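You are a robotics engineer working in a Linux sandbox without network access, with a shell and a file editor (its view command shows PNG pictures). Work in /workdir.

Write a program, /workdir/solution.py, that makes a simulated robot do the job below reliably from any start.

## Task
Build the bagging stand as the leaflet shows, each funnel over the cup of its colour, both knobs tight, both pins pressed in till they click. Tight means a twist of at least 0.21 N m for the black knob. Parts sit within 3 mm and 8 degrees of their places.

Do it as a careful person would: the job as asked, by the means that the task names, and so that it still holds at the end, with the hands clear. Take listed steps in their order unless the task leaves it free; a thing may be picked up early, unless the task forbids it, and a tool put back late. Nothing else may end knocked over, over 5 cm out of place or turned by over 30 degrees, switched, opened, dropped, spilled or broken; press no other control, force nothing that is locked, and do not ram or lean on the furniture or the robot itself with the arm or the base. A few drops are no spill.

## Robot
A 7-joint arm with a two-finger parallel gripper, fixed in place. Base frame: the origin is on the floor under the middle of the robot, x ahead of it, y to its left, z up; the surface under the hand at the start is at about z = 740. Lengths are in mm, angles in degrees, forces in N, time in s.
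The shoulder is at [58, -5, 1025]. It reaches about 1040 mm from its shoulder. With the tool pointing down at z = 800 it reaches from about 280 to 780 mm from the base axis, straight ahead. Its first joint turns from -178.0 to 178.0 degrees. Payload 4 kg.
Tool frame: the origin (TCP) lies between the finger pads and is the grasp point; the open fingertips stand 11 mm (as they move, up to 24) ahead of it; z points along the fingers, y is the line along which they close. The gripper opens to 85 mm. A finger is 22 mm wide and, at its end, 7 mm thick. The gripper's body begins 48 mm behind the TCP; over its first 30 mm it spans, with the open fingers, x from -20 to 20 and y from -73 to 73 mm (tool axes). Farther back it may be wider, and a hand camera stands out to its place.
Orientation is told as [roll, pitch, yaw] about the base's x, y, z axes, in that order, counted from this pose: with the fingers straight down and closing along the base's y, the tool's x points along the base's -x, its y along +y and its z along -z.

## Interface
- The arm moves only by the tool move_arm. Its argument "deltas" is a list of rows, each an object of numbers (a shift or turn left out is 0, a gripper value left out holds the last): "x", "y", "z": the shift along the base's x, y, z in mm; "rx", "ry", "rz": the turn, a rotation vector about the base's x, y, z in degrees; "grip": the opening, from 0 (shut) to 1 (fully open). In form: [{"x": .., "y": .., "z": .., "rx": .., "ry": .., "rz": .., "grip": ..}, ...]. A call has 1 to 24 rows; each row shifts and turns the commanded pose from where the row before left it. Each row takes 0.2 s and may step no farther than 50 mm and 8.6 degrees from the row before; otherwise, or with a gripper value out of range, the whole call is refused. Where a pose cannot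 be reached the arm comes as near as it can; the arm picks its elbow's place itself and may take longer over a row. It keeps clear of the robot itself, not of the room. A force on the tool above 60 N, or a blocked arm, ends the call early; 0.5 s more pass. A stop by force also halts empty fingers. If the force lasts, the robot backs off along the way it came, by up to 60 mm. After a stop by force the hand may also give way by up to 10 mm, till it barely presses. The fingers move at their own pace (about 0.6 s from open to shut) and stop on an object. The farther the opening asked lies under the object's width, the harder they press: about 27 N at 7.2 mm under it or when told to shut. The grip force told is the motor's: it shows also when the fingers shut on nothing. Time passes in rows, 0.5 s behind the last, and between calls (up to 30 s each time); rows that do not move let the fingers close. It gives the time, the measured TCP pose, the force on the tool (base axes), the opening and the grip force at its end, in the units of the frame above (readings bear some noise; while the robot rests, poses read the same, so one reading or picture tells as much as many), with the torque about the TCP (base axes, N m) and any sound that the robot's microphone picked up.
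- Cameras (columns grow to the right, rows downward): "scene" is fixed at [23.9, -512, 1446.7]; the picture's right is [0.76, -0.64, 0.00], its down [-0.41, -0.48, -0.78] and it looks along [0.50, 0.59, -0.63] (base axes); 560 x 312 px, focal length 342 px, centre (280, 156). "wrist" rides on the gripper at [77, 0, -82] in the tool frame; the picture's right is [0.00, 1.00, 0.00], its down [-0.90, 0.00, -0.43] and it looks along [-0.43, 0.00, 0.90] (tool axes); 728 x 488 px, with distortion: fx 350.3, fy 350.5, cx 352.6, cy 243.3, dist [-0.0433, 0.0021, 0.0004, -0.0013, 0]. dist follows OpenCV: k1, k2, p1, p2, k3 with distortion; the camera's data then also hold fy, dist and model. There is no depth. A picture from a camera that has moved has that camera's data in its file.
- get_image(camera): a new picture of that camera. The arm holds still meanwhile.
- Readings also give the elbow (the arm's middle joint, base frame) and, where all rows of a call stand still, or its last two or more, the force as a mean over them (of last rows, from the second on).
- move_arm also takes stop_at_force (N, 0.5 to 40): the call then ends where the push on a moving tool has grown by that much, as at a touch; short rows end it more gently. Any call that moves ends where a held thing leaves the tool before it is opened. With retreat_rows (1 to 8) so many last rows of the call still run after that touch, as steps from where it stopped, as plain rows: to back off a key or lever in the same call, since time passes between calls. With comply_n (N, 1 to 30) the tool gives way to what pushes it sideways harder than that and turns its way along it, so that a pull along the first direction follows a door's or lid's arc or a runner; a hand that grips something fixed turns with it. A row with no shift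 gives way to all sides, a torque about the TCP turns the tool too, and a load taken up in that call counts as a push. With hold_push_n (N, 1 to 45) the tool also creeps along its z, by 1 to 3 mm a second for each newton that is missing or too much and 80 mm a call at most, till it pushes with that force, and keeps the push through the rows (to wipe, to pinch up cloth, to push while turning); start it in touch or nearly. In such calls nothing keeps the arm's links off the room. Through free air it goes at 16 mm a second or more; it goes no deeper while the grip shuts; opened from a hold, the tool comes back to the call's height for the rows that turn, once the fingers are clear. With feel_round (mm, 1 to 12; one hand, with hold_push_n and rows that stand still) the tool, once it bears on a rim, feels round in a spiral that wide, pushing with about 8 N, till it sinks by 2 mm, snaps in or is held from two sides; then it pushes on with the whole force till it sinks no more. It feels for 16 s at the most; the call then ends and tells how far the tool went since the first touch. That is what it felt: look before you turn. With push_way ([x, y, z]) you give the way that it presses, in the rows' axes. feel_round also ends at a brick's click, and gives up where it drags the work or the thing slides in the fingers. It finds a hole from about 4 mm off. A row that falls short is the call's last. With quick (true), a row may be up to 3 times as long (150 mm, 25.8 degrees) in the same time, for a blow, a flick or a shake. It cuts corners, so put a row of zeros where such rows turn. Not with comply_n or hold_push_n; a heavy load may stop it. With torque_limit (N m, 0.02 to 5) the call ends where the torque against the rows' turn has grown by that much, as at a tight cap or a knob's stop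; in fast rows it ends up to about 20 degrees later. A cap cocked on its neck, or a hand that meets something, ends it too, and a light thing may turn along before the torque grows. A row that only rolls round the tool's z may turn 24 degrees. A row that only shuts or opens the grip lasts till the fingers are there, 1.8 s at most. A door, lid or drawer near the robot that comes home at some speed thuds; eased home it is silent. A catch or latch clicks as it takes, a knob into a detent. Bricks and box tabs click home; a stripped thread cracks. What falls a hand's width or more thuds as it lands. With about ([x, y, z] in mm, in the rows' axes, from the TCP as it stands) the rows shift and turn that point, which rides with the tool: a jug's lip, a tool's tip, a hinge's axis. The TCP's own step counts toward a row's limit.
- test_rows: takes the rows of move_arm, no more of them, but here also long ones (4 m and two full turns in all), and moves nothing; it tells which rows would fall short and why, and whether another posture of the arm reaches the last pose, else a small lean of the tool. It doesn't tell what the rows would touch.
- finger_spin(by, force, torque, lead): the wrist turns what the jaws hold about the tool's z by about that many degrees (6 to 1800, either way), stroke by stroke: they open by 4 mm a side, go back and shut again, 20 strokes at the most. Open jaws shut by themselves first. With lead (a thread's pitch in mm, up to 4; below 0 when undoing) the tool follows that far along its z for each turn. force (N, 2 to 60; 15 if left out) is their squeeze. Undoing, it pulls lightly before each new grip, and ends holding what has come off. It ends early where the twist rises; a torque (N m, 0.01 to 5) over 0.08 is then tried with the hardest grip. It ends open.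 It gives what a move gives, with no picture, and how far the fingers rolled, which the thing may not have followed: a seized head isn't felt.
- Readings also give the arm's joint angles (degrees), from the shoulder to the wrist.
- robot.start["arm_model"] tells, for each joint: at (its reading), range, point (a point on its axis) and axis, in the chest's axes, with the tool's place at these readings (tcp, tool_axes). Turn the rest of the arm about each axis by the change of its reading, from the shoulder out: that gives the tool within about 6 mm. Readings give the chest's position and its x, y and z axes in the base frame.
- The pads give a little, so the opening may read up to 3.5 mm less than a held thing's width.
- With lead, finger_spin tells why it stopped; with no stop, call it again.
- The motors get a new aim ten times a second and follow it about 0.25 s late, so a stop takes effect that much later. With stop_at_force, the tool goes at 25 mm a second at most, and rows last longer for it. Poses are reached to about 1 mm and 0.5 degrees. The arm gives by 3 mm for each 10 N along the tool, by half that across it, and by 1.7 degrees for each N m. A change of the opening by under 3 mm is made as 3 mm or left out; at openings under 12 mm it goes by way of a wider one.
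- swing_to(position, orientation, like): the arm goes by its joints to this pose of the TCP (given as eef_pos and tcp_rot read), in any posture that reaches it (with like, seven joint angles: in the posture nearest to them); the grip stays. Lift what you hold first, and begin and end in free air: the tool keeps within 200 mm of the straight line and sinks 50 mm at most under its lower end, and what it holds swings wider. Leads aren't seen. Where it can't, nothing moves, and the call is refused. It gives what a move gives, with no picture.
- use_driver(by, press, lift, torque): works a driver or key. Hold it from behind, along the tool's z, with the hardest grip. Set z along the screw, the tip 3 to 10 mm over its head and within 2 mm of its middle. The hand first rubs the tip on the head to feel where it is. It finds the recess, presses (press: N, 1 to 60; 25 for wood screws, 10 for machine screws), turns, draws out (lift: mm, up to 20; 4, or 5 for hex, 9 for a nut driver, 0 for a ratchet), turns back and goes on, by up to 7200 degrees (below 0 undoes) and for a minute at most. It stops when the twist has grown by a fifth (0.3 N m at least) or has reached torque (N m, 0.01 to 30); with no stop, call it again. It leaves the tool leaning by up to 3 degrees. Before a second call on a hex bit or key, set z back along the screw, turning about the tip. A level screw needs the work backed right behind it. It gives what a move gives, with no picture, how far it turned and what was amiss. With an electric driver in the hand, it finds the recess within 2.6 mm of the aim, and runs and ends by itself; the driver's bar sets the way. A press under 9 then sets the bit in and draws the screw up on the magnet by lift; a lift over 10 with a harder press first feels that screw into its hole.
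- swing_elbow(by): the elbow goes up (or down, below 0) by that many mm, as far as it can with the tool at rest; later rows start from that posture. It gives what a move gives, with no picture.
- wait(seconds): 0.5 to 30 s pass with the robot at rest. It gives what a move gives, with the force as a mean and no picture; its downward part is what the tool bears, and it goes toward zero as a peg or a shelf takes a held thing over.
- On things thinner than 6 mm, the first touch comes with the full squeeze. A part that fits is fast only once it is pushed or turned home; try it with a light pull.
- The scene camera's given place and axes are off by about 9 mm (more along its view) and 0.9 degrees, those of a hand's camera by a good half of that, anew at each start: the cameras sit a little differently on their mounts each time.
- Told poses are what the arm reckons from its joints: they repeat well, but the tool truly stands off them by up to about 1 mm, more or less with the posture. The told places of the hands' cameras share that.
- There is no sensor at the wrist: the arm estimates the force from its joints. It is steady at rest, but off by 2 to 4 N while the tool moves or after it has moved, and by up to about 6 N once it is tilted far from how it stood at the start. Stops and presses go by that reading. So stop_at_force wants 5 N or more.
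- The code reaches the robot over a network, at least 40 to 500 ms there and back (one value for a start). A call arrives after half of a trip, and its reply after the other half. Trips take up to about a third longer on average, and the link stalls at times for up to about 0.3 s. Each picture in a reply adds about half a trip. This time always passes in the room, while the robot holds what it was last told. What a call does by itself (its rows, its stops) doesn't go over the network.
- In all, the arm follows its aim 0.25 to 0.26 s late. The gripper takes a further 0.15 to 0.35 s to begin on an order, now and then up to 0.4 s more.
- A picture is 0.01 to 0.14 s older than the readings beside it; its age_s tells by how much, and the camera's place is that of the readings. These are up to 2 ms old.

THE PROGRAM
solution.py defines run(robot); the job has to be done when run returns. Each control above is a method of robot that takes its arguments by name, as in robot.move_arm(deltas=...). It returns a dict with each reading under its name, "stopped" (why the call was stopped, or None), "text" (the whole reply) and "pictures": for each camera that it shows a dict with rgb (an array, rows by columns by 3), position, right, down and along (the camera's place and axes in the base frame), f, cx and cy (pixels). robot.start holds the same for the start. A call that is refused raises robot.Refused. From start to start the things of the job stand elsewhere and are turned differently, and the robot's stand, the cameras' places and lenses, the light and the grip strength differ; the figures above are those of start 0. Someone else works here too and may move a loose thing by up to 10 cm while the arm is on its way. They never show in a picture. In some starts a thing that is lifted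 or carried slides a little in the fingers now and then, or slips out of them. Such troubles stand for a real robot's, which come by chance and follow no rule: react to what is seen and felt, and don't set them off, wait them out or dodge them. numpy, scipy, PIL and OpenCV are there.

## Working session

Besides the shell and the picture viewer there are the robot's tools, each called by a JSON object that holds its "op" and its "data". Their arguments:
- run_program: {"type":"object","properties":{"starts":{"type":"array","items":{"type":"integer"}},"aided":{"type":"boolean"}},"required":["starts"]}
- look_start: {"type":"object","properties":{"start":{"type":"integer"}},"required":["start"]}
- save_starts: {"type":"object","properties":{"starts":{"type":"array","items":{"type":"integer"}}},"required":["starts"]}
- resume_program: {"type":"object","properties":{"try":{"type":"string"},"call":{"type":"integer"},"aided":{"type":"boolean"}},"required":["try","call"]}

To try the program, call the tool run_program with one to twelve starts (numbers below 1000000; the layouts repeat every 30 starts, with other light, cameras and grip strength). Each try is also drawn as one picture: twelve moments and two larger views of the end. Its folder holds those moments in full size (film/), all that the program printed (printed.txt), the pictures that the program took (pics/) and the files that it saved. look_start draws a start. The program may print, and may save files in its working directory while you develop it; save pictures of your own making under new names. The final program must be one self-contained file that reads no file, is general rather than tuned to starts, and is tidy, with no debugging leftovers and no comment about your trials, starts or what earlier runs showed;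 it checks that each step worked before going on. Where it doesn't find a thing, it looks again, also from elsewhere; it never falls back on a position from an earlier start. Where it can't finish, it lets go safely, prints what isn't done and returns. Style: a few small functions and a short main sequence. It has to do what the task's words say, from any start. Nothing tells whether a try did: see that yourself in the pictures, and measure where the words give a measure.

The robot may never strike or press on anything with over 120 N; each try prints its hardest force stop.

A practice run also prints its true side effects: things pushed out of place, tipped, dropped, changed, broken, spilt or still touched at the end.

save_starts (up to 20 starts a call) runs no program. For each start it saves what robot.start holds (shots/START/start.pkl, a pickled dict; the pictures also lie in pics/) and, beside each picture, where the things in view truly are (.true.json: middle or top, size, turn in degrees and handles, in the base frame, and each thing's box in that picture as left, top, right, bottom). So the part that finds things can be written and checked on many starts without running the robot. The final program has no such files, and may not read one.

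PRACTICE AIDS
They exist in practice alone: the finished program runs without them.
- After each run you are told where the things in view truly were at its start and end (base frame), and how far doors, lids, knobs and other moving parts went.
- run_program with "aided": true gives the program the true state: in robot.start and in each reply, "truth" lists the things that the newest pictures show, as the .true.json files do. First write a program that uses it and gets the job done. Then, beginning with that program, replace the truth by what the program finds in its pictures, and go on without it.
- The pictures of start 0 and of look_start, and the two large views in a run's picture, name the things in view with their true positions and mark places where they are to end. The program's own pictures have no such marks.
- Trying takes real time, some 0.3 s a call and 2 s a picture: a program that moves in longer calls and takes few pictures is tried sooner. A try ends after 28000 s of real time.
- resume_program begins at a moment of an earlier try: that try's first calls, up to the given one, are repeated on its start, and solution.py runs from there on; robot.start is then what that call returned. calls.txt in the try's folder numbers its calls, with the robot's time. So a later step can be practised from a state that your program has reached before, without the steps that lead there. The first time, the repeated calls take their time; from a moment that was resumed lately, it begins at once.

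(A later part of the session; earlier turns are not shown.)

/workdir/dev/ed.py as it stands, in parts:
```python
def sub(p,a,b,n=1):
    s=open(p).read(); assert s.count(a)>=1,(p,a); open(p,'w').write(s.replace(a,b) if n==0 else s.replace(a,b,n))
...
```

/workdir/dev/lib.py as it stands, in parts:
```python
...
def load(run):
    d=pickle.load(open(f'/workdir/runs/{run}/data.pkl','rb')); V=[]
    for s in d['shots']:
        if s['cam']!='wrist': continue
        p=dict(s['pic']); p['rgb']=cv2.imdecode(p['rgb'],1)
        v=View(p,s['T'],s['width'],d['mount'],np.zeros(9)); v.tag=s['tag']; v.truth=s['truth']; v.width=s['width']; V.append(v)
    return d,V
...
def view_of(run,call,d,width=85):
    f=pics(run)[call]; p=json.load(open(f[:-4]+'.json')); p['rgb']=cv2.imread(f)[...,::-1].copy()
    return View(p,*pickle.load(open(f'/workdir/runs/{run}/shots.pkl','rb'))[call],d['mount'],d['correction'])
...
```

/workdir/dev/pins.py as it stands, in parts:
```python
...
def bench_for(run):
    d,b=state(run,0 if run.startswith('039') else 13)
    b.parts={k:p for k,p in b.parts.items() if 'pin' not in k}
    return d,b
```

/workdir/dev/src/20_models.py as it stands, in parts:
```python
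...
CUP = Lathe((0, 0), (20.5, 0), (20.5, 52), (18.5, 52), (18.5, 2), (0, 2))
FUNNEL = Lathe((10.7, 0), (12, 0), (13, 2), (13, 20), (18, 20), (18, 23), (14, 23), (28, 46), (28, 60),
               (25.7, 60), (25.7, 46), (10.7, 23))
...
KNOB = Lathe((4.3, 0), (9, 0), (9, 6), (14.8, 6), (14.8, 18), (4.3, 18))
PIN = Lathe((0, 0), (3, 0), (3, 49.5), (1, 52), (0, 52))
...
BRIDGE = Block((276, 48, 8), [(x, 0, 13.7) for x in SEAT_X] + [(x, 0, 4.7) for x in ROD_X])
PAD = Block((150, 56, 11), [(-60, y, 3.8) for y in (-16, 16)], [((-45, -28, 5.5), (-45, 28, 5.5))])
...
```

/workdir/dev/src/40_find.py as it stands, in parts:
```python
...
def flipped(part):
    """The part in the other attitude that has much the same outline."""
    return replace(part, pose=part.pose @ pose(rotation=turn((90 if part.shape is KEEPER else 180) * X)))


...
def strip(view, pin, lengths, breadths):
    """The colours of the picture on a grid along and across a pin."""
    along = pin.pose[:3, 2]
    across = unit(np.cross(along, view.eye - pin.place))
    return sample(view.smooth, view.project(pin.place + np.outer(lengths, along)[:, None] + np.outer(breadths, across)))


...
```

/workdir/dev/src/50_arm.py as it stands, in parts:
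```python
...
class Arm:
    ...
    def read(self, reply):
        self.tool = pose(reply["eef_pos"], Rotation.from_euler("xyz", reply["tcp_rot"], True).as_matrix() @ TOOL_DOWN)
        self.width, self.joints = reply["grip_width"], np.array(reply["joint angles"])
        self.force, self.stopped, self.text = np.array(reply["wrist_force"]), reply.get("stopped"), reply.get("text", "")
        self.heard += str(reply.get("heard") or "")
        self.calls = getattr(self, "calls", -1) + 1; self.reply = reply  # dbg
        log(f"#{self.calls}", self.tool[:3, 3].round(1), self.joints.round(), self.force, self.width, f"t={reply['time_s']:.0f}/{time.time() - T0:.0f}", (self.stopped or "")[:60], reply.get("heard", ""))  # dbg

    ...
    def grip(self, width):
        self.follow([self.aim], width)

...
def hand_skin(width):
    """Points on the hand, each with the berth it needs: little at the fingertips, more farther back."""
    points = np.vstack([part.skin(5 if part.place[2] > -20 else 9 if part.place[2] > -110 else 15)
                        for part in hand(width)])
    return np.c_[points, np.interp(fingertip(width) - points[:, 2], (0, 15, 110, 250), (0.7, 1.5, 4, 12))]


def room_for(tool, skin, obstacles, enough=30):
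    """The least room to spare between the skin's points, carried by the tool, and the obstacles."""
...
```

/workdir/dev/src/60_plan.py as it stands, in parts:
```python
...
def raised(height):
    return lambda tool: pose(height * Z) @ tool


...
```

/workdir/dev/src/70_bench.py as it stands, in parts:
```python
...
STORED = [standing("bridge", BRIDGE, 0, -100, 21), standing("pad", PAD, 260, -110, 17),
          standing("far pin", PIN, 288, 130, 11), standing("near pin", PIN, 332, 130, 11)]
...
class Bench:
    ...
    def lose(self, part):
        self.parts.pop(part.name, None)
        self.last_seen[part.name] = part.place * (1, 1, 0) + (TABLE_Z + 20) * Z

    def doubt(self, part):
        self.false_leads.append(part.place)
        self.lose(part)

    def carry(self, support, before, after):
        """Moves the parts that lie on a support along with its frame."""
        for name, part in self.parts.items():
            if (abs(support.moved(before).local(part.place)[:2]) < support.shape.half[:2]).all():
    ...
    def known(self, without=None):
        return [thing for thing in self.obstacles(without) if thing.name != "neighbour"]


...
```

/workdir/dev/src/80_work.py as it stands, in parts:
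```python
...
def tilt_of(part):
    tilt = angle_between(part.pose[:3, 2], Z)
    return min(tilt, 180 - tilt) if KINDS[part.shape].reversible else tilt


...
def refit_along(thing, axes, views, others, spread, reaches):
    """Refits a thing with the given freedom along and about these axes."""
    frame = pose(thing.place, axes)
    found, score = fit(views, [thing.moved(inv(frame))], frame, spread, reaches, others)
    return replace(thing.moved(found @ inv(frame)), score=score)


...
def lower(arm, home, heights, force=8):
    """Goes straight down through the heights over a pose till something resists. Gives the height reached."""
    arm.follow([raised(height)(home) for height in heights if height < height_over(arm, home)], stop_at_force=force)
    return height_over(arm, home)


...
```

```bash
cd /workdir && cat dev/src/80_work.py dev/src/90_main.py
```

```text
# ---------------------------------------------------------------- taking a part

def tilt_of(part):
    tilt = angle_between(part.pose[:3, 2], Z)
    return min(tilt, 180 - tilt) if KINDS[part.shape].reversible else tilt


def settled(part, bench):
    """A part that stands about upright or lies about level, set exactly so on what bears it."""
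    axis = part.pose[:3, 2]
    aim = axis * (1, 1, 0) if part.shape in (PIN, TUBE, CUP) and abs(axis[2]) < 0.7 else axis * Z
    if angle_between(axis, aim) > {BRIDGE: 1.2, PAD: 2.5, CUP: 3.5, FUNNEL: 3.5, KNOB: 3.5}.get(part.shape, 7):
        return part
    rotation, others = turn_onto(axis, aim) @ part.pose[:3, :3], bench.known(part)
    levels = [replace(part, pose=pose(part.place + lift * Z, rotation)) for lift in np.arange(6, -4.1, -0.25)]
    gaps = np.minimum([gap_under(level, others) for level in levels], 0)
    sunk = np.flatnonzero(gaps < gaps[0] - 0.3)
    return levels[max(sunk[0] - 2, 0)] if len(sunk) else part


def refit_along(thing, axes, views, others, spread, reaches):
    """Refits a thing with the given freedom along and about these axes."""
    frame = pose(thing.place, axes)
    found, score = fit(views, [thing.moved(inv(frame))], frame, spread, reaches, others)
    return replace(thing.moved(found @ inv(frame)), score=score)


def locate(arm, bench, template, seat):
    """The part's pose; one that is not known, or not plainly upright, is looked at first."""
    stored = [] if template.pose is None else [bench.board @ template.pose]
    template = replace(template, hints=[*stored, bench.base @ seat])
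    part = bench.parts.get(template.name)
    if part and part.checked:
        return part
    if not part or tilt_of(part) > 8 or part.score < 0.55:
        before, part = part, inspect(arm, bench, part or search(arm, bench, template))
        if part.shape is PIN:
            same_way = before.pose[:3, 2] @ part.pose[:3, 2] if before else 0
            part = part if same_way > 0.7 else flipped(part) if same_way < -0.7 else point_first(arm, bench, part)
    bench.parts[part.name] = replace(settled(part, bench), checked=True)
    return bench.parts[part.name]


def confirm(arm, bench, part):
    """Checks from just above the part that it is still there. Gives its pose as seen from here."""
    view = arm.look()
    slack = 0.3 if tilt_of(part) < 0.1 and part.shape is not PIN else 2
    seen = refit_along(part, np.eye(3), [view], bench.known(part), (3, 3, 0.15, slack, slack, 3), (7, 5, 3, 2, 2))
    if seen.score < FOUND:
        loose = refit_along(part, np.eye(3), [view], bench.known(part), (4, 4, 2, 3, 3, 5), (12, 9, 7, 5, 3, 2, 2))
        seen = loose if loose.score > 0.55 else seen
    log("confirm", part.name, seen.score, seen.place - part.place, difference(seen.pose, part.pose)[1], true_error(arm, seen))  # dbg
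    if seen.score < (0.28 if part.shape is PIN else FOUND):
        bench.lose(part)
        raise Trouble(f"the {part.name} is not where it was")
    if part.shape is CUP and mouth_first(seen, [view]) is not seen:
        bench.parts[part.name] = flipped(seen)
        raise Trouble(f"the {part.name} lies the other way round")
    return seen


def carried_along(tool, before, after):
    """A tool pose that follows a part's change of pose, but for any spin of a round part."""
    change = after.pose[:3, :3] @ before.pose[:3, :3].T
    if isinstance(before.shape, Lathe):
        change = turn_onto(before.pose[:3, 2], after.pose[:3, 2])
    return pose(after.place, change) @ pose(-before.place) @ tool


def holds(arm):
    return arm.held is not None and -4.5 < arm.width - arm.span < 2.5


def check_hold(arm):
    if not holds(arm):
        raise Trouble(f"the {arm.held.name} is not in the fingers")


def pick(arm, bench, part, plan):
    travel(arm, within_reach(drawn_back(45)(plan.pick)), bench.obstacles(), plan.opening)
    seen = confirm(arm, bench, part)
    bench.parts[part.name], grasp = seen, carried_along(plan.pick, part, seen)
    arm.trim(drawn_back(40)(grasp))
    if not arm.follow([drawn_back(d)(grasp) for d in (*range(35, 4, -5), 3, 1.5, 0)], stop_at_force=10) and difference(arm.tool, grasp)[0] > 3:
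        arm.go(drawn_back(45)(arm.tool))
        bench.lose(seen)
        raise Trouble(f"the fingers met something over the {part.name}")
    arm.grip(0)
    arm.held, arm.span = bench.parts.pop(part.name).moved(inv(arm.tool)), plan.grasp.width
    arm.held = arm.held.moved(pose(-arm.held.place * Y))
    check_hold(arm)
    arm.follow([raised(height)(arm.aim) for height in (2, 6, 14, 25)])
    check_hold(arm)


# ---------------------------------------------------------------- setting it in

def see_held(arm, bench, view):
    """Measures how the part sits in the fingers; it may have slid or swivelled. Tells whether it was made out."""
    def from_guess(part, slide=0, swivel=0):
        pinch = view.tool @ pose((fingertip(arm.span) - 7) * Z)
        guess = part.moved(pinch @ pose(slide, turn(swivel * Y)) @ inv(pinch))
        return refit_along(guess, view.tool[:3, :3], [view], bench.known(), (2, 1, 0.7, 0.1, 3, 0.3), (8, 6, 4, 3, 2, 2))

    held = arm.held.moved(view.tool)
    seen = from_guess(held)
    if seen.score < (0.7 if seen.shape in (TUBE, CUP) else 0.5) and seen.shape is not PIN:
        slips = [((x, 0, z), swivel) for x in (-4, 0, 4) for z in (0, 6) for swivel in (-15, 0, 15)]
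        slips += [((0, 0, z), side * swivel) for z in (0, 5) for side in (-1, 1) for swivel in (27, 39, 51)]
        slips += [(-sunk * view.tool[2, :3], 0) for sunk in (8, 14, 20, 26, 32)]
        tries = sorted([from_guess(held, *slip) for slip in slips], key=lambda thing: -thing.score)
        tries = [from_guess(thing, z * Z, swivel) for thing in tries[:2] for z in (-3, 0, 3) for swivel in (-6, 0, 6)]
        seen = max([seen, *tries], key=lambda thing: thing.score + 0.15 * (thing is seen))
    log("held", seen.score, seen.moved(inv(view.tool)).place - arm.held.place, turn_of(seen.moved(inv(view.tool)).pose[:3, :3] @ arm.held.pose[:3, :3].T), true_error(arm, seen))  # dbg
    if seen.score > 0.42:
        arm.held = seen.moved(inv(view.tool))
    return seen.score > FOUND or seen.shape is PIN


def see_stand(arm, bench, views):
    """Measures anew where the board lies, and the base on it."""
    others = [*bench.parts.values(), *([arm.held.moved(arm.tool)] if arm.held else [])]
    landmarks = FITTINGS + [thing.moved(inv(bench.board) @ bench.base) for thing in STAND]
    board, score = fit(views, landmarks, bench.board, (3, 3, 0.3, 0.002, 0.002, 0.3), (7, 5, 3, 2, 2), others)
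    log("board", score, (inv(bench.board) @ board)[:3, 3], turn_of((inv(bench.board) @ board)[:3, :3]))  # dbg
    if score > 0.3:
        bench.move_board(board)
    base, score = fit(views, STAND, bench.base, (1, 1, 0.002, 0.002, 0.002, 0.3), (7, 5, 3, 2, 2), others)
    if score < 0.45:
        pushed = fit(views, STAND, bench.base, (5, 5, 0.002, 0.002, 0.002, 2), (24, 16, 10, 7, 5, 3, 2, 2), others)
        base, score = pushed if pushed[1] > 0.6 else (base, score)
    log("base", score, apply(inv(bench.board) @ base, (0, 55, 0))[:2] - (0, 55), turn_of((inv(bench.board) @ base)[:3, :3])[2])  # dbg
    if score > 0.38:
        bench.move_base(base)


def tool_for(arm, goal):
    """The nearest tool pose that has the held part at the goal."""
    part = arm.held.moved(arm.tool)
    if isinstance(part.shape, Lathe):
        axis = part.pose[:3, 2] * np.sign(part.pose[:3, 2] @ goal[:3, 2])
        there = pose(goal[:3, 3], turn_onto(axis, goal[:3, 2]) @ part.pose[:3, :3])
    else:
        there = min((goal @ way for way in symmetries(part.shape)), key=lambda end: difference(end, part.pose)[1])
    return there @ inv(arm.held.pose)


def line_up(arm, bench, seat, height, must_see):
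    """Holds the part that high over its seat, by what one picture shows of both. Gives the tool's pose at the seat."""
    for _ in range(3):
        check_hold(arm)
        view = arm.look()
        if not see_held(arm, bench, view) and must_see:
            raise Trouble(f"the {arm.held.name} does not sit in the fingers as it should")
        see_stand(arm, bench, [view])
        home = tool_for(arm, bench.base @ seat)
        if room_for(home, hand_skin(round(arm.width)), bench.obstacles(), 3) < -2.5:
            raise Trouble(f"the {arm.held.name} has shifted in the fingers")
        shift, angle = difference(raised(height)(home), arm.tool)
        arm.trim(raised(height)(home))
        if shift < 2.5 and angle < 2.5:
            break
    return home


def lower(arm, home, heights, force=8):
    """Goes straight down through the heights over a pose till something resists. Gives the height reached."""
    arm.follow([raised(height)(home) for height in heights if height < height_over(arm, home)], stop_at_force=force)
    return height_over(arm, home)


def height_over(arm, home):
    return arm.tool[2, 3] - home[2, 3]


def feel_in(arm, home, push, enough):
    """Pushes on and, unless the part sinks to that height, feels round for the opening. Gives the seat as felt."""
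    for feeling in ({}, {"feel_round": 3}):
        if height_over(arm, home) > enough:
            arm.follow([arm.aim] * 5, hold_push_n=push, push_way=[0, 0, -1], **feeling)
            arm.aim = arm.tool
            log("felt", feeling, height_over(arm, home), arm.reply.get("the tool went since the first touch"))  # dbg
    drift = (arm.tool[:3, 3] - home[:3, 3]) * (1, 1, 0)
    if norm(drift) > 6.5:
        raise Trouble(f"the {arm.held.name} has slid off beside its seat")
    return pose(drift) @ home


def slide_on(arm, home, entry):
    """Lowers a loose-fitting part onto its seat. Tells whether it got there, or well down a rod."""
    heights = sorted({*range(entry - 4, entry + 4), *range(3, entry, 4), *range(-3, 3)}, reverse=True)
    for force in (8, 13, 16, 16):
        height = lower(arm, home, heights, force)
        log("lowered to", height)  # dbg
        if height < 2.5:
            return True
        home = feel_in(arm, home, 10, max(height - 3.5, 2.5))
        if height_over(arm, home) > max(height - 2, 2.5):
            break
    return entry - height_over(arm, home) > 55


def rolled(axis, tool, angles):
    """The tool's poses when turned clockwise by these angles about an upright axis through a point."""
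    return [pose(axis, turn(-angle * Z)) @ pose(-axis) @ tool for angle in angles]


def start_thread(arm, home, entry):
    """Sets a knob on its rod and gives it a first turn under a light push."""
    if lower(arm, home, range(entry + 8, -1, -1), 6) > entry + 3:
        home = feel_in(arm, home, 8, entry + 3)
    log("knob touches at", height_over(arm, home))  # dbg
    if height_over(arm, home) > entry + 3:
        return False
    arm.follow(rolled((home @ arm.held.pose)[:3, 3], arm.aim, range(8, 97, 8)), hold_push_n=6, push_way=[0, 0, -1])
    arm.aim = arm.tool
    return True


def press_in(arm, home, entry):
    """Starts a pin in its hole and presses it down, as hard as the fingers can hold it, till it clicks."""
    if lower(arm, home, range(entry + 6, 0, -1), 6) > entry - 3:
        home = feel_in(arm, home, 8, entry - 3)
    if height_over(arm, home) > entry - 3:
        return CLICK in arm.heard
    for depth in (2, 6, 11):
        if CLICK not in arm.heard:
            lower(arm, home, range(entry, -depth - 1, -1), 24)
    log("pressed", arm.heard, height_over(arm, home))  # dbg
    return True


def let_go(arm, bench, rise):
    """Opens a little and leaves straight up."""
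    check_hold(arm)
    part = replace(arm.held.moved(arm.tool), checked=False)
    arm.grip(arm.span + RELEASE)
    bench.parts[part.name], arm.held = part, None
    arm.follow([within_reach(raised(height)(arm.aim)) for height in (4, 12, *np.linspace(24, rise, 1 + int(rise / 30)))])


def set_down(arm, bench, place, goal):
    """Leaves the part on a free spot, to take it anew."""
    travel(arm, raised(25)(place), bench.obstacles())
    check_hold(arm)
    made_out = see_held(arm, bench, arm.look())
    home = tool_for(arm, goal)
    arm.go(raised(15 if made_out else 25)(home))
    height = lower(arm, home, (*range(24, 3, -3), *range(3, -7, -1)), 6)
    if height > 4 and arm.held.shape is PIN and goal[2, 2] > 0.9:
        height = height_over(arm, feel_in(arm, home, 8, 4))
    log("set down at", height)  # dbg
    if height > 4 and made_out and holds(arm):
        bench.uneven.append(goal[:3, 3])
        raise Trouble(f"the {arm.held.name} met something where it was to be set down")
    let_go(arm, bench, 45)


def set_in(arm, bench, plan, seat, must_see):
    """Takes the held part to its seat and leaves it there."""
    shape = arm.held.shape
    entry, insert = KINDS[shape].entry, {KNOB: start_thread, PIN: press_in}.get(shape, slide_on)
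    travel(arm, within_reach(raised(entry + 28)(plan.place)), bench.obstacles())
    for _ in range(3):
        home = line_up(arm, bench, canted(seat, shape), entry + 10, must_see)
        if insert(arm, home, entry):
            return let_go(arm, bench, max(entry + 10, 45))
        arm.go(raised(entry + 10 - height_over(arm, home))(arm.tool))
    raise Trouble(f"the {arm.held.name} did not go in")


def free_hand(arm, bench):
    """Puts what the hand holds on a free spot."""
    for tilt in (0, 90):
        obstacles, grasp = bench.obstacles(), Grasp(inv(arm.held.pose), arm.span)
        _, place = placing(arm.held, free_spots(arm.held, [tilt], bench, obstacles), obstacles)(grasp)
        if place is not None:
            return set_down(arm, bench, place, place @ arm.held.pose)
    put_down_here(arm, bench)


def put_down_here(arm, bench):
    lower(arm, arm.tool, range(-4, -400, -4), 6)
    let_go(arm, bench, 60)


def back_off(arm, bench):
    """Draws back after a mishap, and notes if the part has left the fingers."""
    if arm.held and not holds(arm):
        bench.lose(arm.held.moved(arm.tool))
        arm.held = None
        arm.grip(max(arm.span, arm.width) + RELEASE)
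    arm.go(within_reach(raised(40)(arm.tool)))


# ---------------------------------------------------------------- making fast and checking

STROKE, PITCH, TORQUE, CLICK = 288, 1.25, 0.33, "snap"


def tighten(arm, bench, knob, seat):
    """Runs a started knob down stroke by stroke and then tightens it. Tells whether it took the torque."""
    def stroke_start():
        axis = (bench.base @ seat)[:3, 3]
        facing = np.degrees(np.arctan2(axis[1], axis[0])) + 180 + STROKE / 2
        return axis, pose(axis + (fingertip(width) - 1) * Z, turn(facing * Z) @ TOOL_DOWN)

    width, tight = 2 * KNOB.half[0], False
    travel(arm, raised(45)(stroke_start()[1]), bench.obstacles(), width + 12, bearable=0.2)
    see_stand(arm, bench, [arm.look()])
    axis, start = stroke_start()
    arm.trim(raised(30)(start))
    if lower(arm, start, range(27, -1, -3)) > 3:
        raise Trouble(f"the fingers met something over the {knob.name}")
    for _ in range(12):
        arm.grip(0)
        if abs(arm.width - width) > 4:
            break
        free = arm.follow(rolled(axis, start, range(24, STROKE + 1, 24)), torque_limit=0.24)
        log("stroke", free, arm.reply["ft_torque"])  # dbg
        arm.grip(width + 12)
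        if not free:
            arm.roll_to(rolled(axis, start, [STROKE / 4])[0])
            arm.command("finger_spin", by=40, torque=TORQUE, lead=PITCH)
            log(arm.text.replace("\n", "|"))  # dbg
            tight = "twist" in (arm.stopped or "")
            if tight:
                break
        arm.roll_to(start)
    arm.grip(width + 12)
    arm.go(raised(45)(arm.aim))
    return tight


def press_top(arm, bench, pin, seat):
    """Presses on a started pin's top with a shut fingertip. One that bears this without a click is upside down."""
    if CLICK not in arm.heard:
        top = (bench.base @ seat)[:3, 3] + PIN.half[2] * Z
        leaning = bench.base[:3, :3] @ turn(90 * Z) @ turn(-12 * Y) @ turn(180 * Z) @ TOOL_DOWN
        on_top = pose(top, leaning) @ pose((0, 3, -fingertip(0)))
        travel(arm, raised(25)(on_top), bench.obstacles(), 0)
        arm.trim(raised(16)(on_top))
        lower(arm, on_top, np.linspace(14, -24, 24), 35)
        borne = arm.stopped
        arm.go(raised(45)(on_top))
        arm.grip(20)
        if borne and CLICK not in arm.heard:
            bench.parts[pin.name] = flipped(replace(pin, pose=bench.base @ seat, checked=False))
            raise Trouble(f"the {pin.name} does not click and is taken to be upside down")
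    return CLICK in arm.heard


def is_near(part, seat, play=0):
    """Whether a part sits on its seat, or up to that much above it."""
    way = part.place - seat[:3, 3]
    angles = [difference(part.pose, seat @ turned)[1] for turned in symmetries(part.shape)]
    angle = tilt_of(part) if isinstance(part.shape, Lathe) else min(angles)
    return norm(way - np.clip(way[2], 0, play) * Z) < 2.8 + play / 8 and angle < 6 + play / 2


def is_seated(arm, bench, name, seat):
    """Looks whether the part sits where it should: from where the hand is and, in doubt, from other sides."""
    def shows_in(views):
        see_stand(arm, bench, views)
        part = bench.parts[name]
        seen = refit_along(part, np.eye(3), views, bench.known(part), (1, 1, 0.5, 0.4, 0.4, 0.4), (4, 3, 2, 2))
        log("seated?", name, seen.score, seen.place - part.place, tilt_of(seen), true_error(arm, part))  # dbg
        return seen.score > 0.42 and norm(seen.place - part.place) < 2.8 and tilt_of(seen) < 6

    bench.parts[name] = replace(bench.parts[name], pose=bench.base @ seat)
    return shows_in([arm.look()]) or shows_in(views_round(arm, bench, bench.parts[name].place, 200, 90))


def bring(arm, bench, part, seat, tried):
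    """Takes a part to its seat. One that is awkward to take is only stood up elsewhere; tells which it was."""
    plan, direct = plan_part(part, bench.base @ seat, bench, tried)
    tried.append(plan.grasp)
    log("plan", part.name, direct, plan.cost, plan.opening, "leans", angle_between(plan.pick[:3, 2], -Z), angle_between(plan.place[:3, 2], -Z))  # dbg
    pick(arm, bench, part, plan)
    if direct:
        set_in(arm, bench, plan, seat, must_see=len(tried) < 3)
    else:
        set_down(arm, bench, plan.place, plan.goal)
    tried.pop()
    return direct


def install(arm, bench, template, seat):
    """One step of the leaflet; after a mishap the part is found and taken again."""
    arm.heard, tried, make_fast = "", [], {KNOB: tighten, PIN: press_top}.get(template.shape)
    for _ in range(14):
        try:
            if arm.held:
                free_hand(arm, bench)
            part = locate(arm, bench, template, seat)
            home = is_near(part, bench.base @ seat)
            started = make_fast and is_near(part, bench.base @ seat, KINDS[part.shape].entry)
            if not (home or started or bring(arm, bench, part, seat, tried)):
                continue
            if template.shape is KNOB and OPTIONS.get("fast"): arm.look(); log("started knob", true_error(arm, bench.parts[part.name])); return  # dbg
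            if (not make_fast or make_fast(arm, bench, part, seat)) and (home or is_seated(arm, bench, part.name, seat)):
                return
            bench.lose(bench.parts[part.name])
            raise Trouble(f"the {part.name} is not home")
        except (Trouble, ValueError, cv2.error) as trouble:
            print(f"{trouble}; trying again")
            log("TROUBLE", trouble, "" if isinstance(trouble, Trouble) else traceback.format_exc())  # dbg
            back_off(arm, bench)
    for put_away in (free_hand, put_down_here):
        with suppress(Trouble):
            if arm.held:
                put_away(arm, bench)
    raise Trouble(f"the {template.name} could not be fitted")


# ---------------------------------------------------------------- the job

def leaflet_steps(colours):
    """The parts in the leaflet's order, each with its seat in the base's frame."""
    sides, bridge_top = list(zip(("left", "right"), ROD_X)), BASE_TOP + 78
    bottoms = ([(f"{colour} cup", x, ROW_Y, BASE_TOP - 12) for colour, x in zip(colours, SEAT_X)]
               + [(f"{side} tube", x, ROW_Y, BASE_TOP) for side, x in sides]
               + [("bridge", 0, ROW_Y, BASE_TOP + 70)]
               + [(f"{side} washer", x, ROW_Y, bridge_top) for side, x in sides]
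               + [(f"{side} knob", x, ROW_Y, bridge_top + 8) for side, x in sides]
               + [(f"{colour} funnel", x, ROW_Y, bridge_top - 20) for colour, x in zip(colours, SEAT_X)]
               + [(f"{which} pin", PIN_X, y, BASE_TOP - 12) for which, y in zip(("far", "near"), PIN_Y)]
               + [("pad", PIN_X + 60, np.mean(PIN_Y), BASE_TOP), ("keeper", PIN_X, np.mean(PIN_Y), BASE_TOP + 11)])
    parts = {part.name: part for part in KIT + STORED}
    return [(parts[name], pose((x, y, z + parts[name].shape.half[2]), turn(90 * (name == "keeper") * Z)))
            for name, x, y, z in bottoms]


def run(robot):
    arm, steps = Arm(robot), leaflet_steps(COLOURS)
    try:
        bench, colours = explore(arm)
        steps = leaflet_steps(colours)
        while steps:
            save_state(arm, bench, colours, 17 - len(steps))  # dbg
            install(arm, bench, *steps[0])
            steps.pop(0)
        print("The stand is built.")
    except Trouble as trouble:
        print(f"Stopped: {trouble}. Not fitted: {', '.join(part.name for part, _ in steps)}.")
    arm.go(within_reach(raised(80)(arm.tool)))
# dbg-begin
def true_error(arm, part):
    words = [w for w in part.name.split() if w not in ("left", "right", "far", "near")]
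    same = [t for t in getattr(arm, "truth", None) or [] if all(w in t["name"] for w in words)]
    if not same: return ""
    t = min(same, key=lambda t: norm(t["centre"] - part.place))
    return f"| truth {(t['centre'] - part.place).round(1)} tilt {t['tilt']}"


def save_state(arm, bench, colours, done):
    pickle.dump(dict(board=bench.board, base=bench.base, leaflet=bench.leaflet, mount=arm.mount, correction=arm.correction, colours=colours, done=done,
                     parts={k: (p.pose, p.score, p.checked) for k, p in bench.parts.items()}), open(f"state{done}.pkl", "wb"))
    log(f"=== state{done} at call {arm.calls} time", arm.reply["time_s"], "real", round(time.time() - T0))


def load_state(robot, path):
    d = pickle.load(open(path, "rb"))
    if "wrist" not in robot.start.get("pictures", {}): robot.start["pictures"] = robot.get_image(camera="wrist")["pictures"]
    arm = Arm(robot); arm.mount, arm.correction = d["mount"], d["correction"]
    parts = {p.name: p for p in KIT + STORED}
    return arm, Bench(d["board"], d.get("base", d["board"]), d["leaflet"], {k: replace(parts[k], pose=p, score=s, checked=c) for k, (p, s, c) in d["parts"].items()}), d["colours"], d["done"]


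T0 = time.time()
OPTIONS = eval(open("/workdir/options.txt").read())


plain_run = run
def run(robot):
    try:
        if not OPTIONS or list(OPTIONS) == ["fast"]: plain_run(robot); raise SystemExit
        if OPTIONS.get("resume"):
            arm, bench, colours, done = load_state(robot, "/workdir/runs/" + OPTIONS["resume"]); arm.calls = OPTIONS.get("call", 0)
        else:
            arm = Arm(robot); (bench, colours), done = explore(arm), 0
        i = done - 1
        for i, (part, seat) in list(enumerate(leaflet_steps(colours)))[done:OPTIONS.get("stop")]:
            save_state(arm, bench, colours, i)
            if i not in OPTIONS.get("skip", ()): install(arm, bench, part, seat)
        save_state(arm, bench, colours, i + 1)
        if OPTIONS.get("then"): exec(open(OPTIONS["then"]).read(), {**globals(), **locals()})
    except SystemExit: pass
    except Exception: print(traceback.format_exc()[-600:])
    pickle.dump(SHOTS, open("shots.pkl", "wb"))
    open("log.txt", "w").write("\n".join(LOG) + "\n")
# dbg-end
```

```bash
cd /workdir && cat dev/ed.py && cat dev/t35.py && cat dev/pins.py && cat dev/t34.py && cat dev/x8.py && cat dev/lib.py && ls runs | tail -20
```

```text
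def sub(p,a,b,n=1):
    s=open(p).read(); assert s.count(a)>=1,(p,a); open(p,'w').write(s.replace(a,b) if n==0 else s.replace(a,b,n))
def cut(p,a,b,new):
    s=open(p).read(); i=s.index(a); j=s.index(b,i) if b else len(s); open(p,'w').write(s[:i]+new+s[j:])
G,MO,FI,F,A,P,B,W,M=['/workdir/dev/src/%s.py'%n for n in ('10_geometry','20_models','30_fit','40_find','50_arm','60_plan','70_bench','80_work','90_main')]
exec(open('/workdir/dev/pins.py').read())
data=[]; ims=[]
for run in ('039_start211','039_start64','039_start68','039_start84'):
    d,b=bench_for(run); template=STORED[2]
    for kind,calls,l in cases(run):
        if kind!='close': continue
        T=np.r_[eval(re.search(r'\[\[.*?\]\]',l).group(0)),[[0,0,0,1]]]; T[:3,:3]=Rotation.from_matrix(T[:3,:3]).as_matrix()
        pin=replace(template,pose=T); p=apply(inv(b.board),pin.place)
        if p[0]>360 or abs(T[2,2])>.5 or float(l.split()[3])<.05 or p[1]<-20 and p[0]<0: continue
        v=view_of(run,calls[0],d); pin=settled(pin,b); aside=unit(np.cross(pin.pose[:3,2],Z))
        tries=[refit_along(pin.moved(pose(a*aside+s*pin.pose[:3,2])),np.eye(3),[v],[],(2,2,.5,.5,.5,3),(5,4,3,2,2)) for a in (0,-2,2,-4,4,-7,7) for s in (0,-3,3,-7,7)]
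        pin=max(tries,key=lambda t:t.score); data.append((run,calls[0],pin.pose))
        im=strip(v,pin,np.r_[np.arange(-31,-17,.125),np.arange(17,31,.125)],np.arange(-6,6,.125)).transpose(1,0,2)[...,::-1].astype(np.uint8).copy()
        im=cv2.copyMakeBorder(im,0,3,0,8,0); cv2.putText(im,f'{len(data)-1} {pin.score:.2f}',(80,12),0,.42,(255,0,255)); ims.append(im)
pickle.dump(data,open('dev/closes.pkl','wb')); grid(ims,5)
exec(open('/workdir/dev/lib.py').read())
import re,sys
def cases(run):
    """each inspect/search of a pin: kind, calls, logged result"""
    out=[]; looks=[]; on=False
    for l in open(f'runs/{run}/log.txt'):
        if l.startswith('=== state0') and run.startswith('039') or l.startswith('=== state13'): on=True
        if l.startswith('=== state15'): break
        if l.rstrip().endswith(' look'): looks.append(int(l.split()[0][1:]))
        elif on and re.match('inspected|search|close look',l):
            n=int(l.split()[3]) if l.startswith('search') else 3 if l[0]=='i' else 1
            out.append((l.split()[0],looks[-n:],l.strip()))
    return out
def bench_for(run):
    d,b=state(run,0 if run.startswith('039') else 13)
    b.parts={k:p for k,p in b.parts.items() if 'pin' not in k}
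    return d,b
exec(open('/workdir/dev/pins.py').read())
# true places (board frame) by call range
TRUE={'039_start211':[(60,(40,21,28)),(84,(98.5,12.5,28)),(105,(130,-5,28)),(261,(-59,28,40)),(284,(134.6,-5,29)),(331,(100,11,28)),(356,(261,-32,12)),(377,(134,26,28)),(418,(-38,-11,28)),(439,(134,-6,28))],
'039_start64':[(96,(97,5,27)),(119,(95,10,27)),(144,(94,13,27)),(171,(93,19,27)),(196,(77,27,27)),(221,(73,33,27)),(247,(63,43,27)),(270,(75,44,27)),(296,(85,50,27)),(999,(98.6,77.5,27))],
'039_start68':[(88,(101,20,27)),(110,(103,22,27)),(131,(135,-6,27)),(171,(-43,36,27)),(223,(-61,34,28)),(999,(-86,68,28))],
'039_start84':[(59,(43,12,28)),(82,(30,9,28)),(102,(134,26,28)),(151,(99,19,28)),(172,(86,13,28)),(194,(86,20,28)),(216,(70,13,28)),(239,(72,11,28)),(999,(309,126,28))],
'038_start211':[(999,(185,93,12))],'038_start223':[(642,(164,77,18)),(666,(-99.5,12.5,27)),(685,(267,-19.5,11)),(720,(-29,3,28))]}
for run in sys.argv[1:]:
    d,b=bench_for(run); prev=None; good=[]; false=[]; bad=[]; bars=[]
    template=[p for p in STORED if p.name=='far pin'][0]; seats=[b.base@s for p,s in leaflet_steps(COLOURS) if 'pin' in p.name]
    for kind,calls,l in cases(run):
        true=next((np.array(p) for c,p in TRUE[run] if calls[-1]<=c),None)
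        if kind=='close' or true is None or (run=='038_start211' and calls[-1]>580) or (len(calls)>3 and 'all' not in os.environ.get('M','')): continue
        if run[:3]=='038' or run[-3:]=='211' and calls[-1]>300 or run[-2:]=='84' and calls[-1]>130: b.parts['far']=replace(template,name='far',pose=seats[0])
        V=[view_of(run,c,d) for c in calls]
        rays=[(v.eye,v.camera[:3,2]) for v in V]; Am=sum(np.eye(3)-np.outer(a,a) for e,a in rays); spot=np.linalg.solve(Am,sum((np.eye(3)-np.outer(a,a))@e for e,a in rays))
        mid=apply(inv(b.board),spot)[:2]; margin=175 if kind=='search' else 60
        space=space_for(b,V,mid-margin,mid+margin) if len(V)<=3 else space_for(b,V)
        if kind=='search': hints=[b.board@template.pose,seats['far' in b.parts]]
        elif prev is not None and norm(prev.place-spot)<25: hints=[prev.pose]
        else: hints=[g for g in ledges(b)+seats if norm(g[:3,3]-spot)<8]; hints=[raised(-3)(g) if abs(g[2,2])<.5 else g for g in hints]
        BARS.clear(); f=find_part(space,replace(template,hints=hints),b.known()); prev=f if kind=='search' else None
        p=apply(inv(b.board),f.place); there=len(V)>3 or (abs(true[:2]-mid)<margin-15).all()
        if norm(p-true)<5: good.append(f.score); bars+=[x for t,x,s in BARS if t.pose is f.pose]
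        elif there: bad.append(f'{calls[-1]}:{f.score:.2f}{(p-true).round()}')
        else: false.append((round(float(f.score),2),calls[-1]))
    print(run,'good',np.sort(good).round(2)[:8],len(good),'bars',np.sort(bars).round(2)[:5],'\n  bad',*bad,'\n  false',sorted(false)[::-1][:4],flush=True)
import random
steps=dict((a.name,(a,b)) for a,b in leaflet_steps(colours))
for k,(p,s) in enumerate(leaflet_steps(colours)[:13]): bench.parts['ghost%d'%k]=replace(p,name='ghost%d'%k,pose=bench.base@s)
rng=np.random.default_rng(int(abs(bench.board[0,3])*1000))
def drop(name,height):
    template,seat=steps[name]
    for _ in range(3):
        part=locate(arm,bench,template,seat); obstacles=bench.obstacles(part)
        goals=free_spots(part,[90],bench,obstacles); goals=[goals[k] for k in rng.permutation(len(goals))[:5]]
        plan=plan_move(part,placing(part,goals,obstacles),obstacles)
        if plan: break
    pick(arm,bench,part,plan); travel(arm,raised(height)(plan.place),bench.obstacles())
    held=arm.held.moved(arm.tool); log("DROP",name,apply(inv(bench.board),held.place),held.pose[:3,2])
    arm.grip(30); arm.held=None; bench.lose(held); arm.go(raised(40)(arm.tool))
try:
    for name,heights in (("far pin",(4,60)),("near pin",(4,120))):
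        for h in heights:
            try: drop(name,h)
            except Trouble as e: log("TROUBLE in drop",e); back_off(arm,bench)
        log("=== state%d at call"%(13+(name[0]=='n')),arm.calls)
        install(arm,bench,*steps[name])
except Exception: log(traceback.format_exc()[-400:])
import glob as _g
for _f in sorted(_g.glob('/workdir/dev/src/*.py')): exec(compile(open(_f).read(),_f,'exec'))
np.set_printoptions(precision=2,suppress=True,linewidth=200)
DATA=['009_start%d'%s for s in (61,62,63,64,66,68,70,74,76,77,78,84)]
def load(run):
    d=pickle.load(open(f'/workdir/runs/{run}/data.pkl','rb')); V=[]
    for s in d['shots']:
        if s['cam']!='wrist': continue
        p=dict(s['pic']); p['rgb']=cv2.imdecode(p['rgb'],1)
        v=View(p,s['T'],s['width'],d['mount'],np.zeros(9)); v.tag=s['tag']; v.truth=s['truth']; v.width=s['width']; V.append(v)
    return d,V
def overlay(v,things,others=(),sc=2,around=None,size=110,col=(255,0,255)):
    im=cv2.resize(v.rgb[...,::-1],None,fx=sc,fy=sc,interpolation=cv2.INTER_CUBIC)
    if things:
      for u in (v.project(visible_edges(v,things,others)[:,:3])+.5)*sc-.5:
        cv2.circle(im,tuple(np.round(u*16).astype(int)),14,col,-1,cv2.LINE_AA,4)
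    if around is not None:
        c=(v.project(np.array(around))*sc); return cv2.getRectSubPix(im,(int(size*sc),int(size*sc)),tuple(map(float,c)))
    return im
def grid(ims,cols,f='/tmp/a.png'):
    h=max(i.shape[0] for i in ims); w=max(i.shape[1] for i in ims)
    ims=[np.pad(i,((0,h-i.shape[0]),(0,w-i.shape[1]),(0,0))) for i in ims]
    while len(ims)%cols: ims.append(np.zeros_like(ims[0]))
    cv2.imwrite(f,np.vstack([np.hstack(ims[i:i+cols]) for i in range(0,len(ims),cols)]))
def truth_of(V):
    out=[]
    for v in V:
        for t in v.truth or []:
            if not any(t['name']==o['name'] and norm(np.subtract(t['centre'],o['centre']))<4 for o in out): out.append(t)
    return out
def ortho(v,B,z,x0,x1,y0,y1,sc):
    Xg,Yg=np.meshgrid(np.arange(x0,x1,1/sc),np.arange(y1,y0,-1/sc))
    return cv2.remap(v.rgb,v.project(apply(B,np.stack([Xg,Yg,Xg*0+z],-1))).astype(np.float32),None,cv2.INTER_CUBIC)[...,::-1].copy()
def calibrated(run,tags=('survey','cal','over')):
    d,V=load(run)
    B,C=calibrate([v for v in V if v.tag in tags],pose((6,-5,0))@pickle.load(open('/tmp/cal0.pkl','rb'))[DATA.index(run)][0])
    for v in V: v.correct(C)
    return d,V,B,C
def quick(i):
    d,V=load(DATA[i]); B,C=pickle.load(open('/workdir/dev/cal.pkl','rb'))[i]
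    for v in V: v.correct(C)
    return d,V,B,C
import json
def state(run,n):
    d=pickle.load(open(f'/workdir/runs/{run}/state{n}.pkl','rb')); parts={p.name:p for p in KIT+STORED}
    return d,Bench(d['board'],d.get('base',d['board']),d['leaflet'],{k:replace(parts[k],pose=p,score=s,checked=c) for k,(p,s,c) in d['parts'].items()})
def pics(run):
    """call number -> picture file"""
    looks=[int(l.split()[0][1:]) for l in open(f'/workdir/runs/{run}/log.txt') if l.rstrip().endswith(' look')]
    files=sorted(_g.glob(f'/workdir/runs/{run}/pics/*_wrist.png'))
    return dict(zip(looks[::-1],files[::-1]))
def view_of(run,call,d,width=85):
    f=pics(run)[call]; p=json.load(open(f[:-4]+'.json')); p['rgb']=cv2.imread(f)[...,::-1].copy()
    return View(p,*pickle.load(open(f'/workdir/runs/{run}/shots.pkl','rb'))[call],d['mount'],d['correction'])
def looks(run,after):
    L=open(f'runs/{run}/log.txt').read().split('\n'); i0=[i for i,l in enumerate(L) if after in l][0]
    return [int(l.split()[0][1:]) for l in L[i0:] if l.endswith(' look')]
035_start195
035_start197
035_start199
035_start201
036_start202
036_start203
036_start204
036_start205
037_start206
037_start207
037_start208
037_start209
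038_start211
038_start213
038_start218
038_start223
039_start211
039_start64
039_start68
039_start84
```

```bash
cd /workdir && cat > /tmp/e.py <<'EOF'
exec(open('/workdir/dev/ed.py').read())
sub(B,'''    def doubt(self, part):
        self.false_leads.append(part.place)
        self.lose(part)
''','''    def doubt(self, part):
        self.false_leads.append(part.place)
        if part.name in self.last_seen:
            self.parts.pop(part.name, None)
        else:
            self.lose(part)
''')
sub(W,'''    bench.parts[part.name], arm.held = part, None
''','''    bench.parts[part.name], arm.held = part, None
    bench.last_seen.pop(part.name, None)
''')
sub(W,'''{BRIDGE: 1.2, PAD: 2.5, CUP: 3.5, FUNNEL: 3.5, KNOB: 3.5}.get(part.shape, 7):
        return part
''','''{BRIDGE: 1.2, PAD: 2.5, CUP: 3.5, FUNNEL: 3.5, KNOB: 3.5}.get(part.shape, 7):
        return part
''')
sub(W,'''    slack = 0.3 if tilt_of(part) < 0.1 and part.shape is not PIN else 2
''','''    slack = 0.3 if abs(tilt_of(part) - (90 if part.shape is PIN else 0)) < 0.1 else 2
''')
sub(W,'''    arm.grip(0)
    arm.held, arm.span = bench.parts.pop''','''    if part.shape is PIN and room_for(raised(-1.5)(grasp), hand_skin(round(plan.opening)), bench.known(part), 1) < 0:
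        lower(arm, grasp, range(-1, -6, -1), 7)
    arm.grip(0)
    arm.held, arm.span = bench.parts.pop''')
sub(W,'''        return refit_along(guess, view.tool[:3, :3], [view], bench.known(), (2, 1, 0.7, 0.1, 3, 0.3), (8, 6, 4, 3, 2, 2))
''','''        spread = 2, 1, 0.7, 0.1, 0.7 if part.shape is PIN else 3, 0.3
        return refit_along(guess, view.tool[:3, :3], [view], bench.known(), spread, (8, 6, 4, 3, 2, 2))
''')
EOF
python /tmp/e.py && python dev/t35.py
```

```text
(no output)
```

View /tmp/a.png

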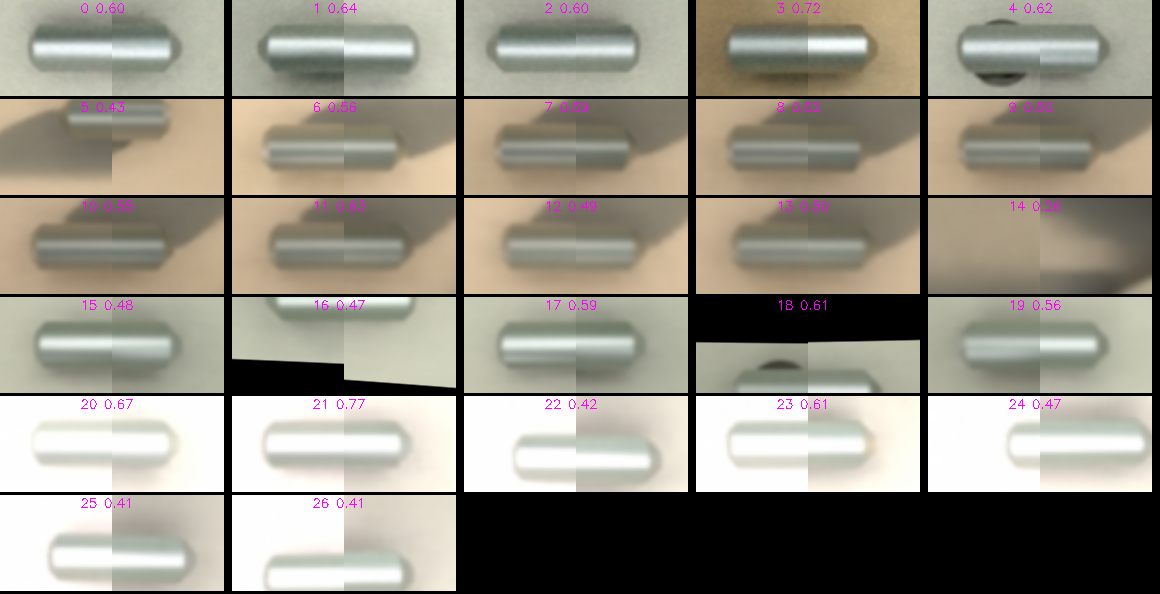

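```bash
cd /workdir && cat > dev/t36.py <<'EOF'
exec(open('/workdir/dev/pins.py').read())
data=pickle.load(open('dev/closes.pkl','rb')); D={}
def pointedness(view,pin):
    lengths=np.arange(19,34,0.2)
    band=strip(view,pin,lengths,np.arange(-2,2.1,0.25))
    shoulder=norm(band[3:-22]-band[:-25],axis=2).mean(1).argmax()+2
    tip=band[shoulder:,4:-4]
    rise=norm(tip[2:]-tip[:-2],axis=2).mean(1)
    return lengths[shoulder], [norm(tip[a:b].mean(0)-tip[14:19].mean(0),axis=1).mean() for a,b in ((4,7),(5,8),(6,9))], rise[7:13].mean()
for k,(run,call,T) in enumerate(data):
    if k in (5,14,16,18,24): continue
    if run not in D: D[run]=bench_for(run)
    d,b=D[run]; v=view_of(run,call,d); pin=replace(STORED[2],pose=T)
    if k in (1,2): pin=flipped(pin)
    r,l=pointedness(v,pin),pointedness(v,flipped(pin))
    print(k,round(norm(v.eye-pin.place)),round(r[0]+l[0],1),np.array(r[1]).round(),np.array(l[1]).round(),'|',round(r[2],1),round(l[2],1))
EOF
python dev/t36.py
```

```text
0 92 51.4 [75. 55. 34.] [17. 14. 12.] | 7.1 3.9
1 92 52.2 [69. 48. 26.] [31. 18. 13.] | 6.3 2.8
2 91 51.2 [79. 61. 40.] [32. 21. 17.] | 8.5 4.3
3 88 51.4 [62. 46. 29.] [10.  8.  7.] | 6.2 2.6
4 90 51.2 [71. 54. 38.] [26. 19. 17.] | 7.9 4.7
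6 102 50.2 [23. 20. 19.] [18. 14. 11.] | 4.2 2.2
7 105 50.8 [27. 24. 23.] [19. 17. 15.] | 4.2 3.6
8 103 50.6 [22. 20. 19.] [14. 13. 12.] | 3.4 2.8
9 103 50.6 [40. 35. 31.] [14. 11.  9.] | 5.4 2.1
10 103 50.8 [58. 50. 42.] [20. 17. 15.] | 8.5 3.6
11 119 51.0 [77. 66. 56.] [19. 17. 15.] | 11.8 3.6
12 133 52.0 [56. 52. 48.] [22. 20. 17.] | 12.3 4.1
13 134 50.6 [44. 40. 37.] [19. 17. 15.] | 7.7 3.5
15 101 50.6 [54. 44. 32.] [27. 20. 17.] | 7.8 4.1
17 102 50.6 [59. 51. 40.] [23. 18. 14.] | 10.4 3.3
19 115 50.6 [80. 64. 46.] [22. 20. 18.] | 10.9 4.3
20 125 50.8 [42. 33. 24.] [0. 0. 0.] | 5.7 0.4
21 124 51.4 [68. 59. 47.] [1. 0. 1.] | 11.6 0.3
22 126 50.8 [40. 32. 25.] [1. 0. 0.] | 5.3 0.3
23 123 51.6 [54. 43. 32.] [1. 1. 1.] | 7.5 0.2
25 123 50.4 [31. 25. 19.] [5. 2. 1.] | 4.0 0.5
26 123 50.0 [17. 16. 15.] [0. 0. 0.] | 3.4 0.3
```

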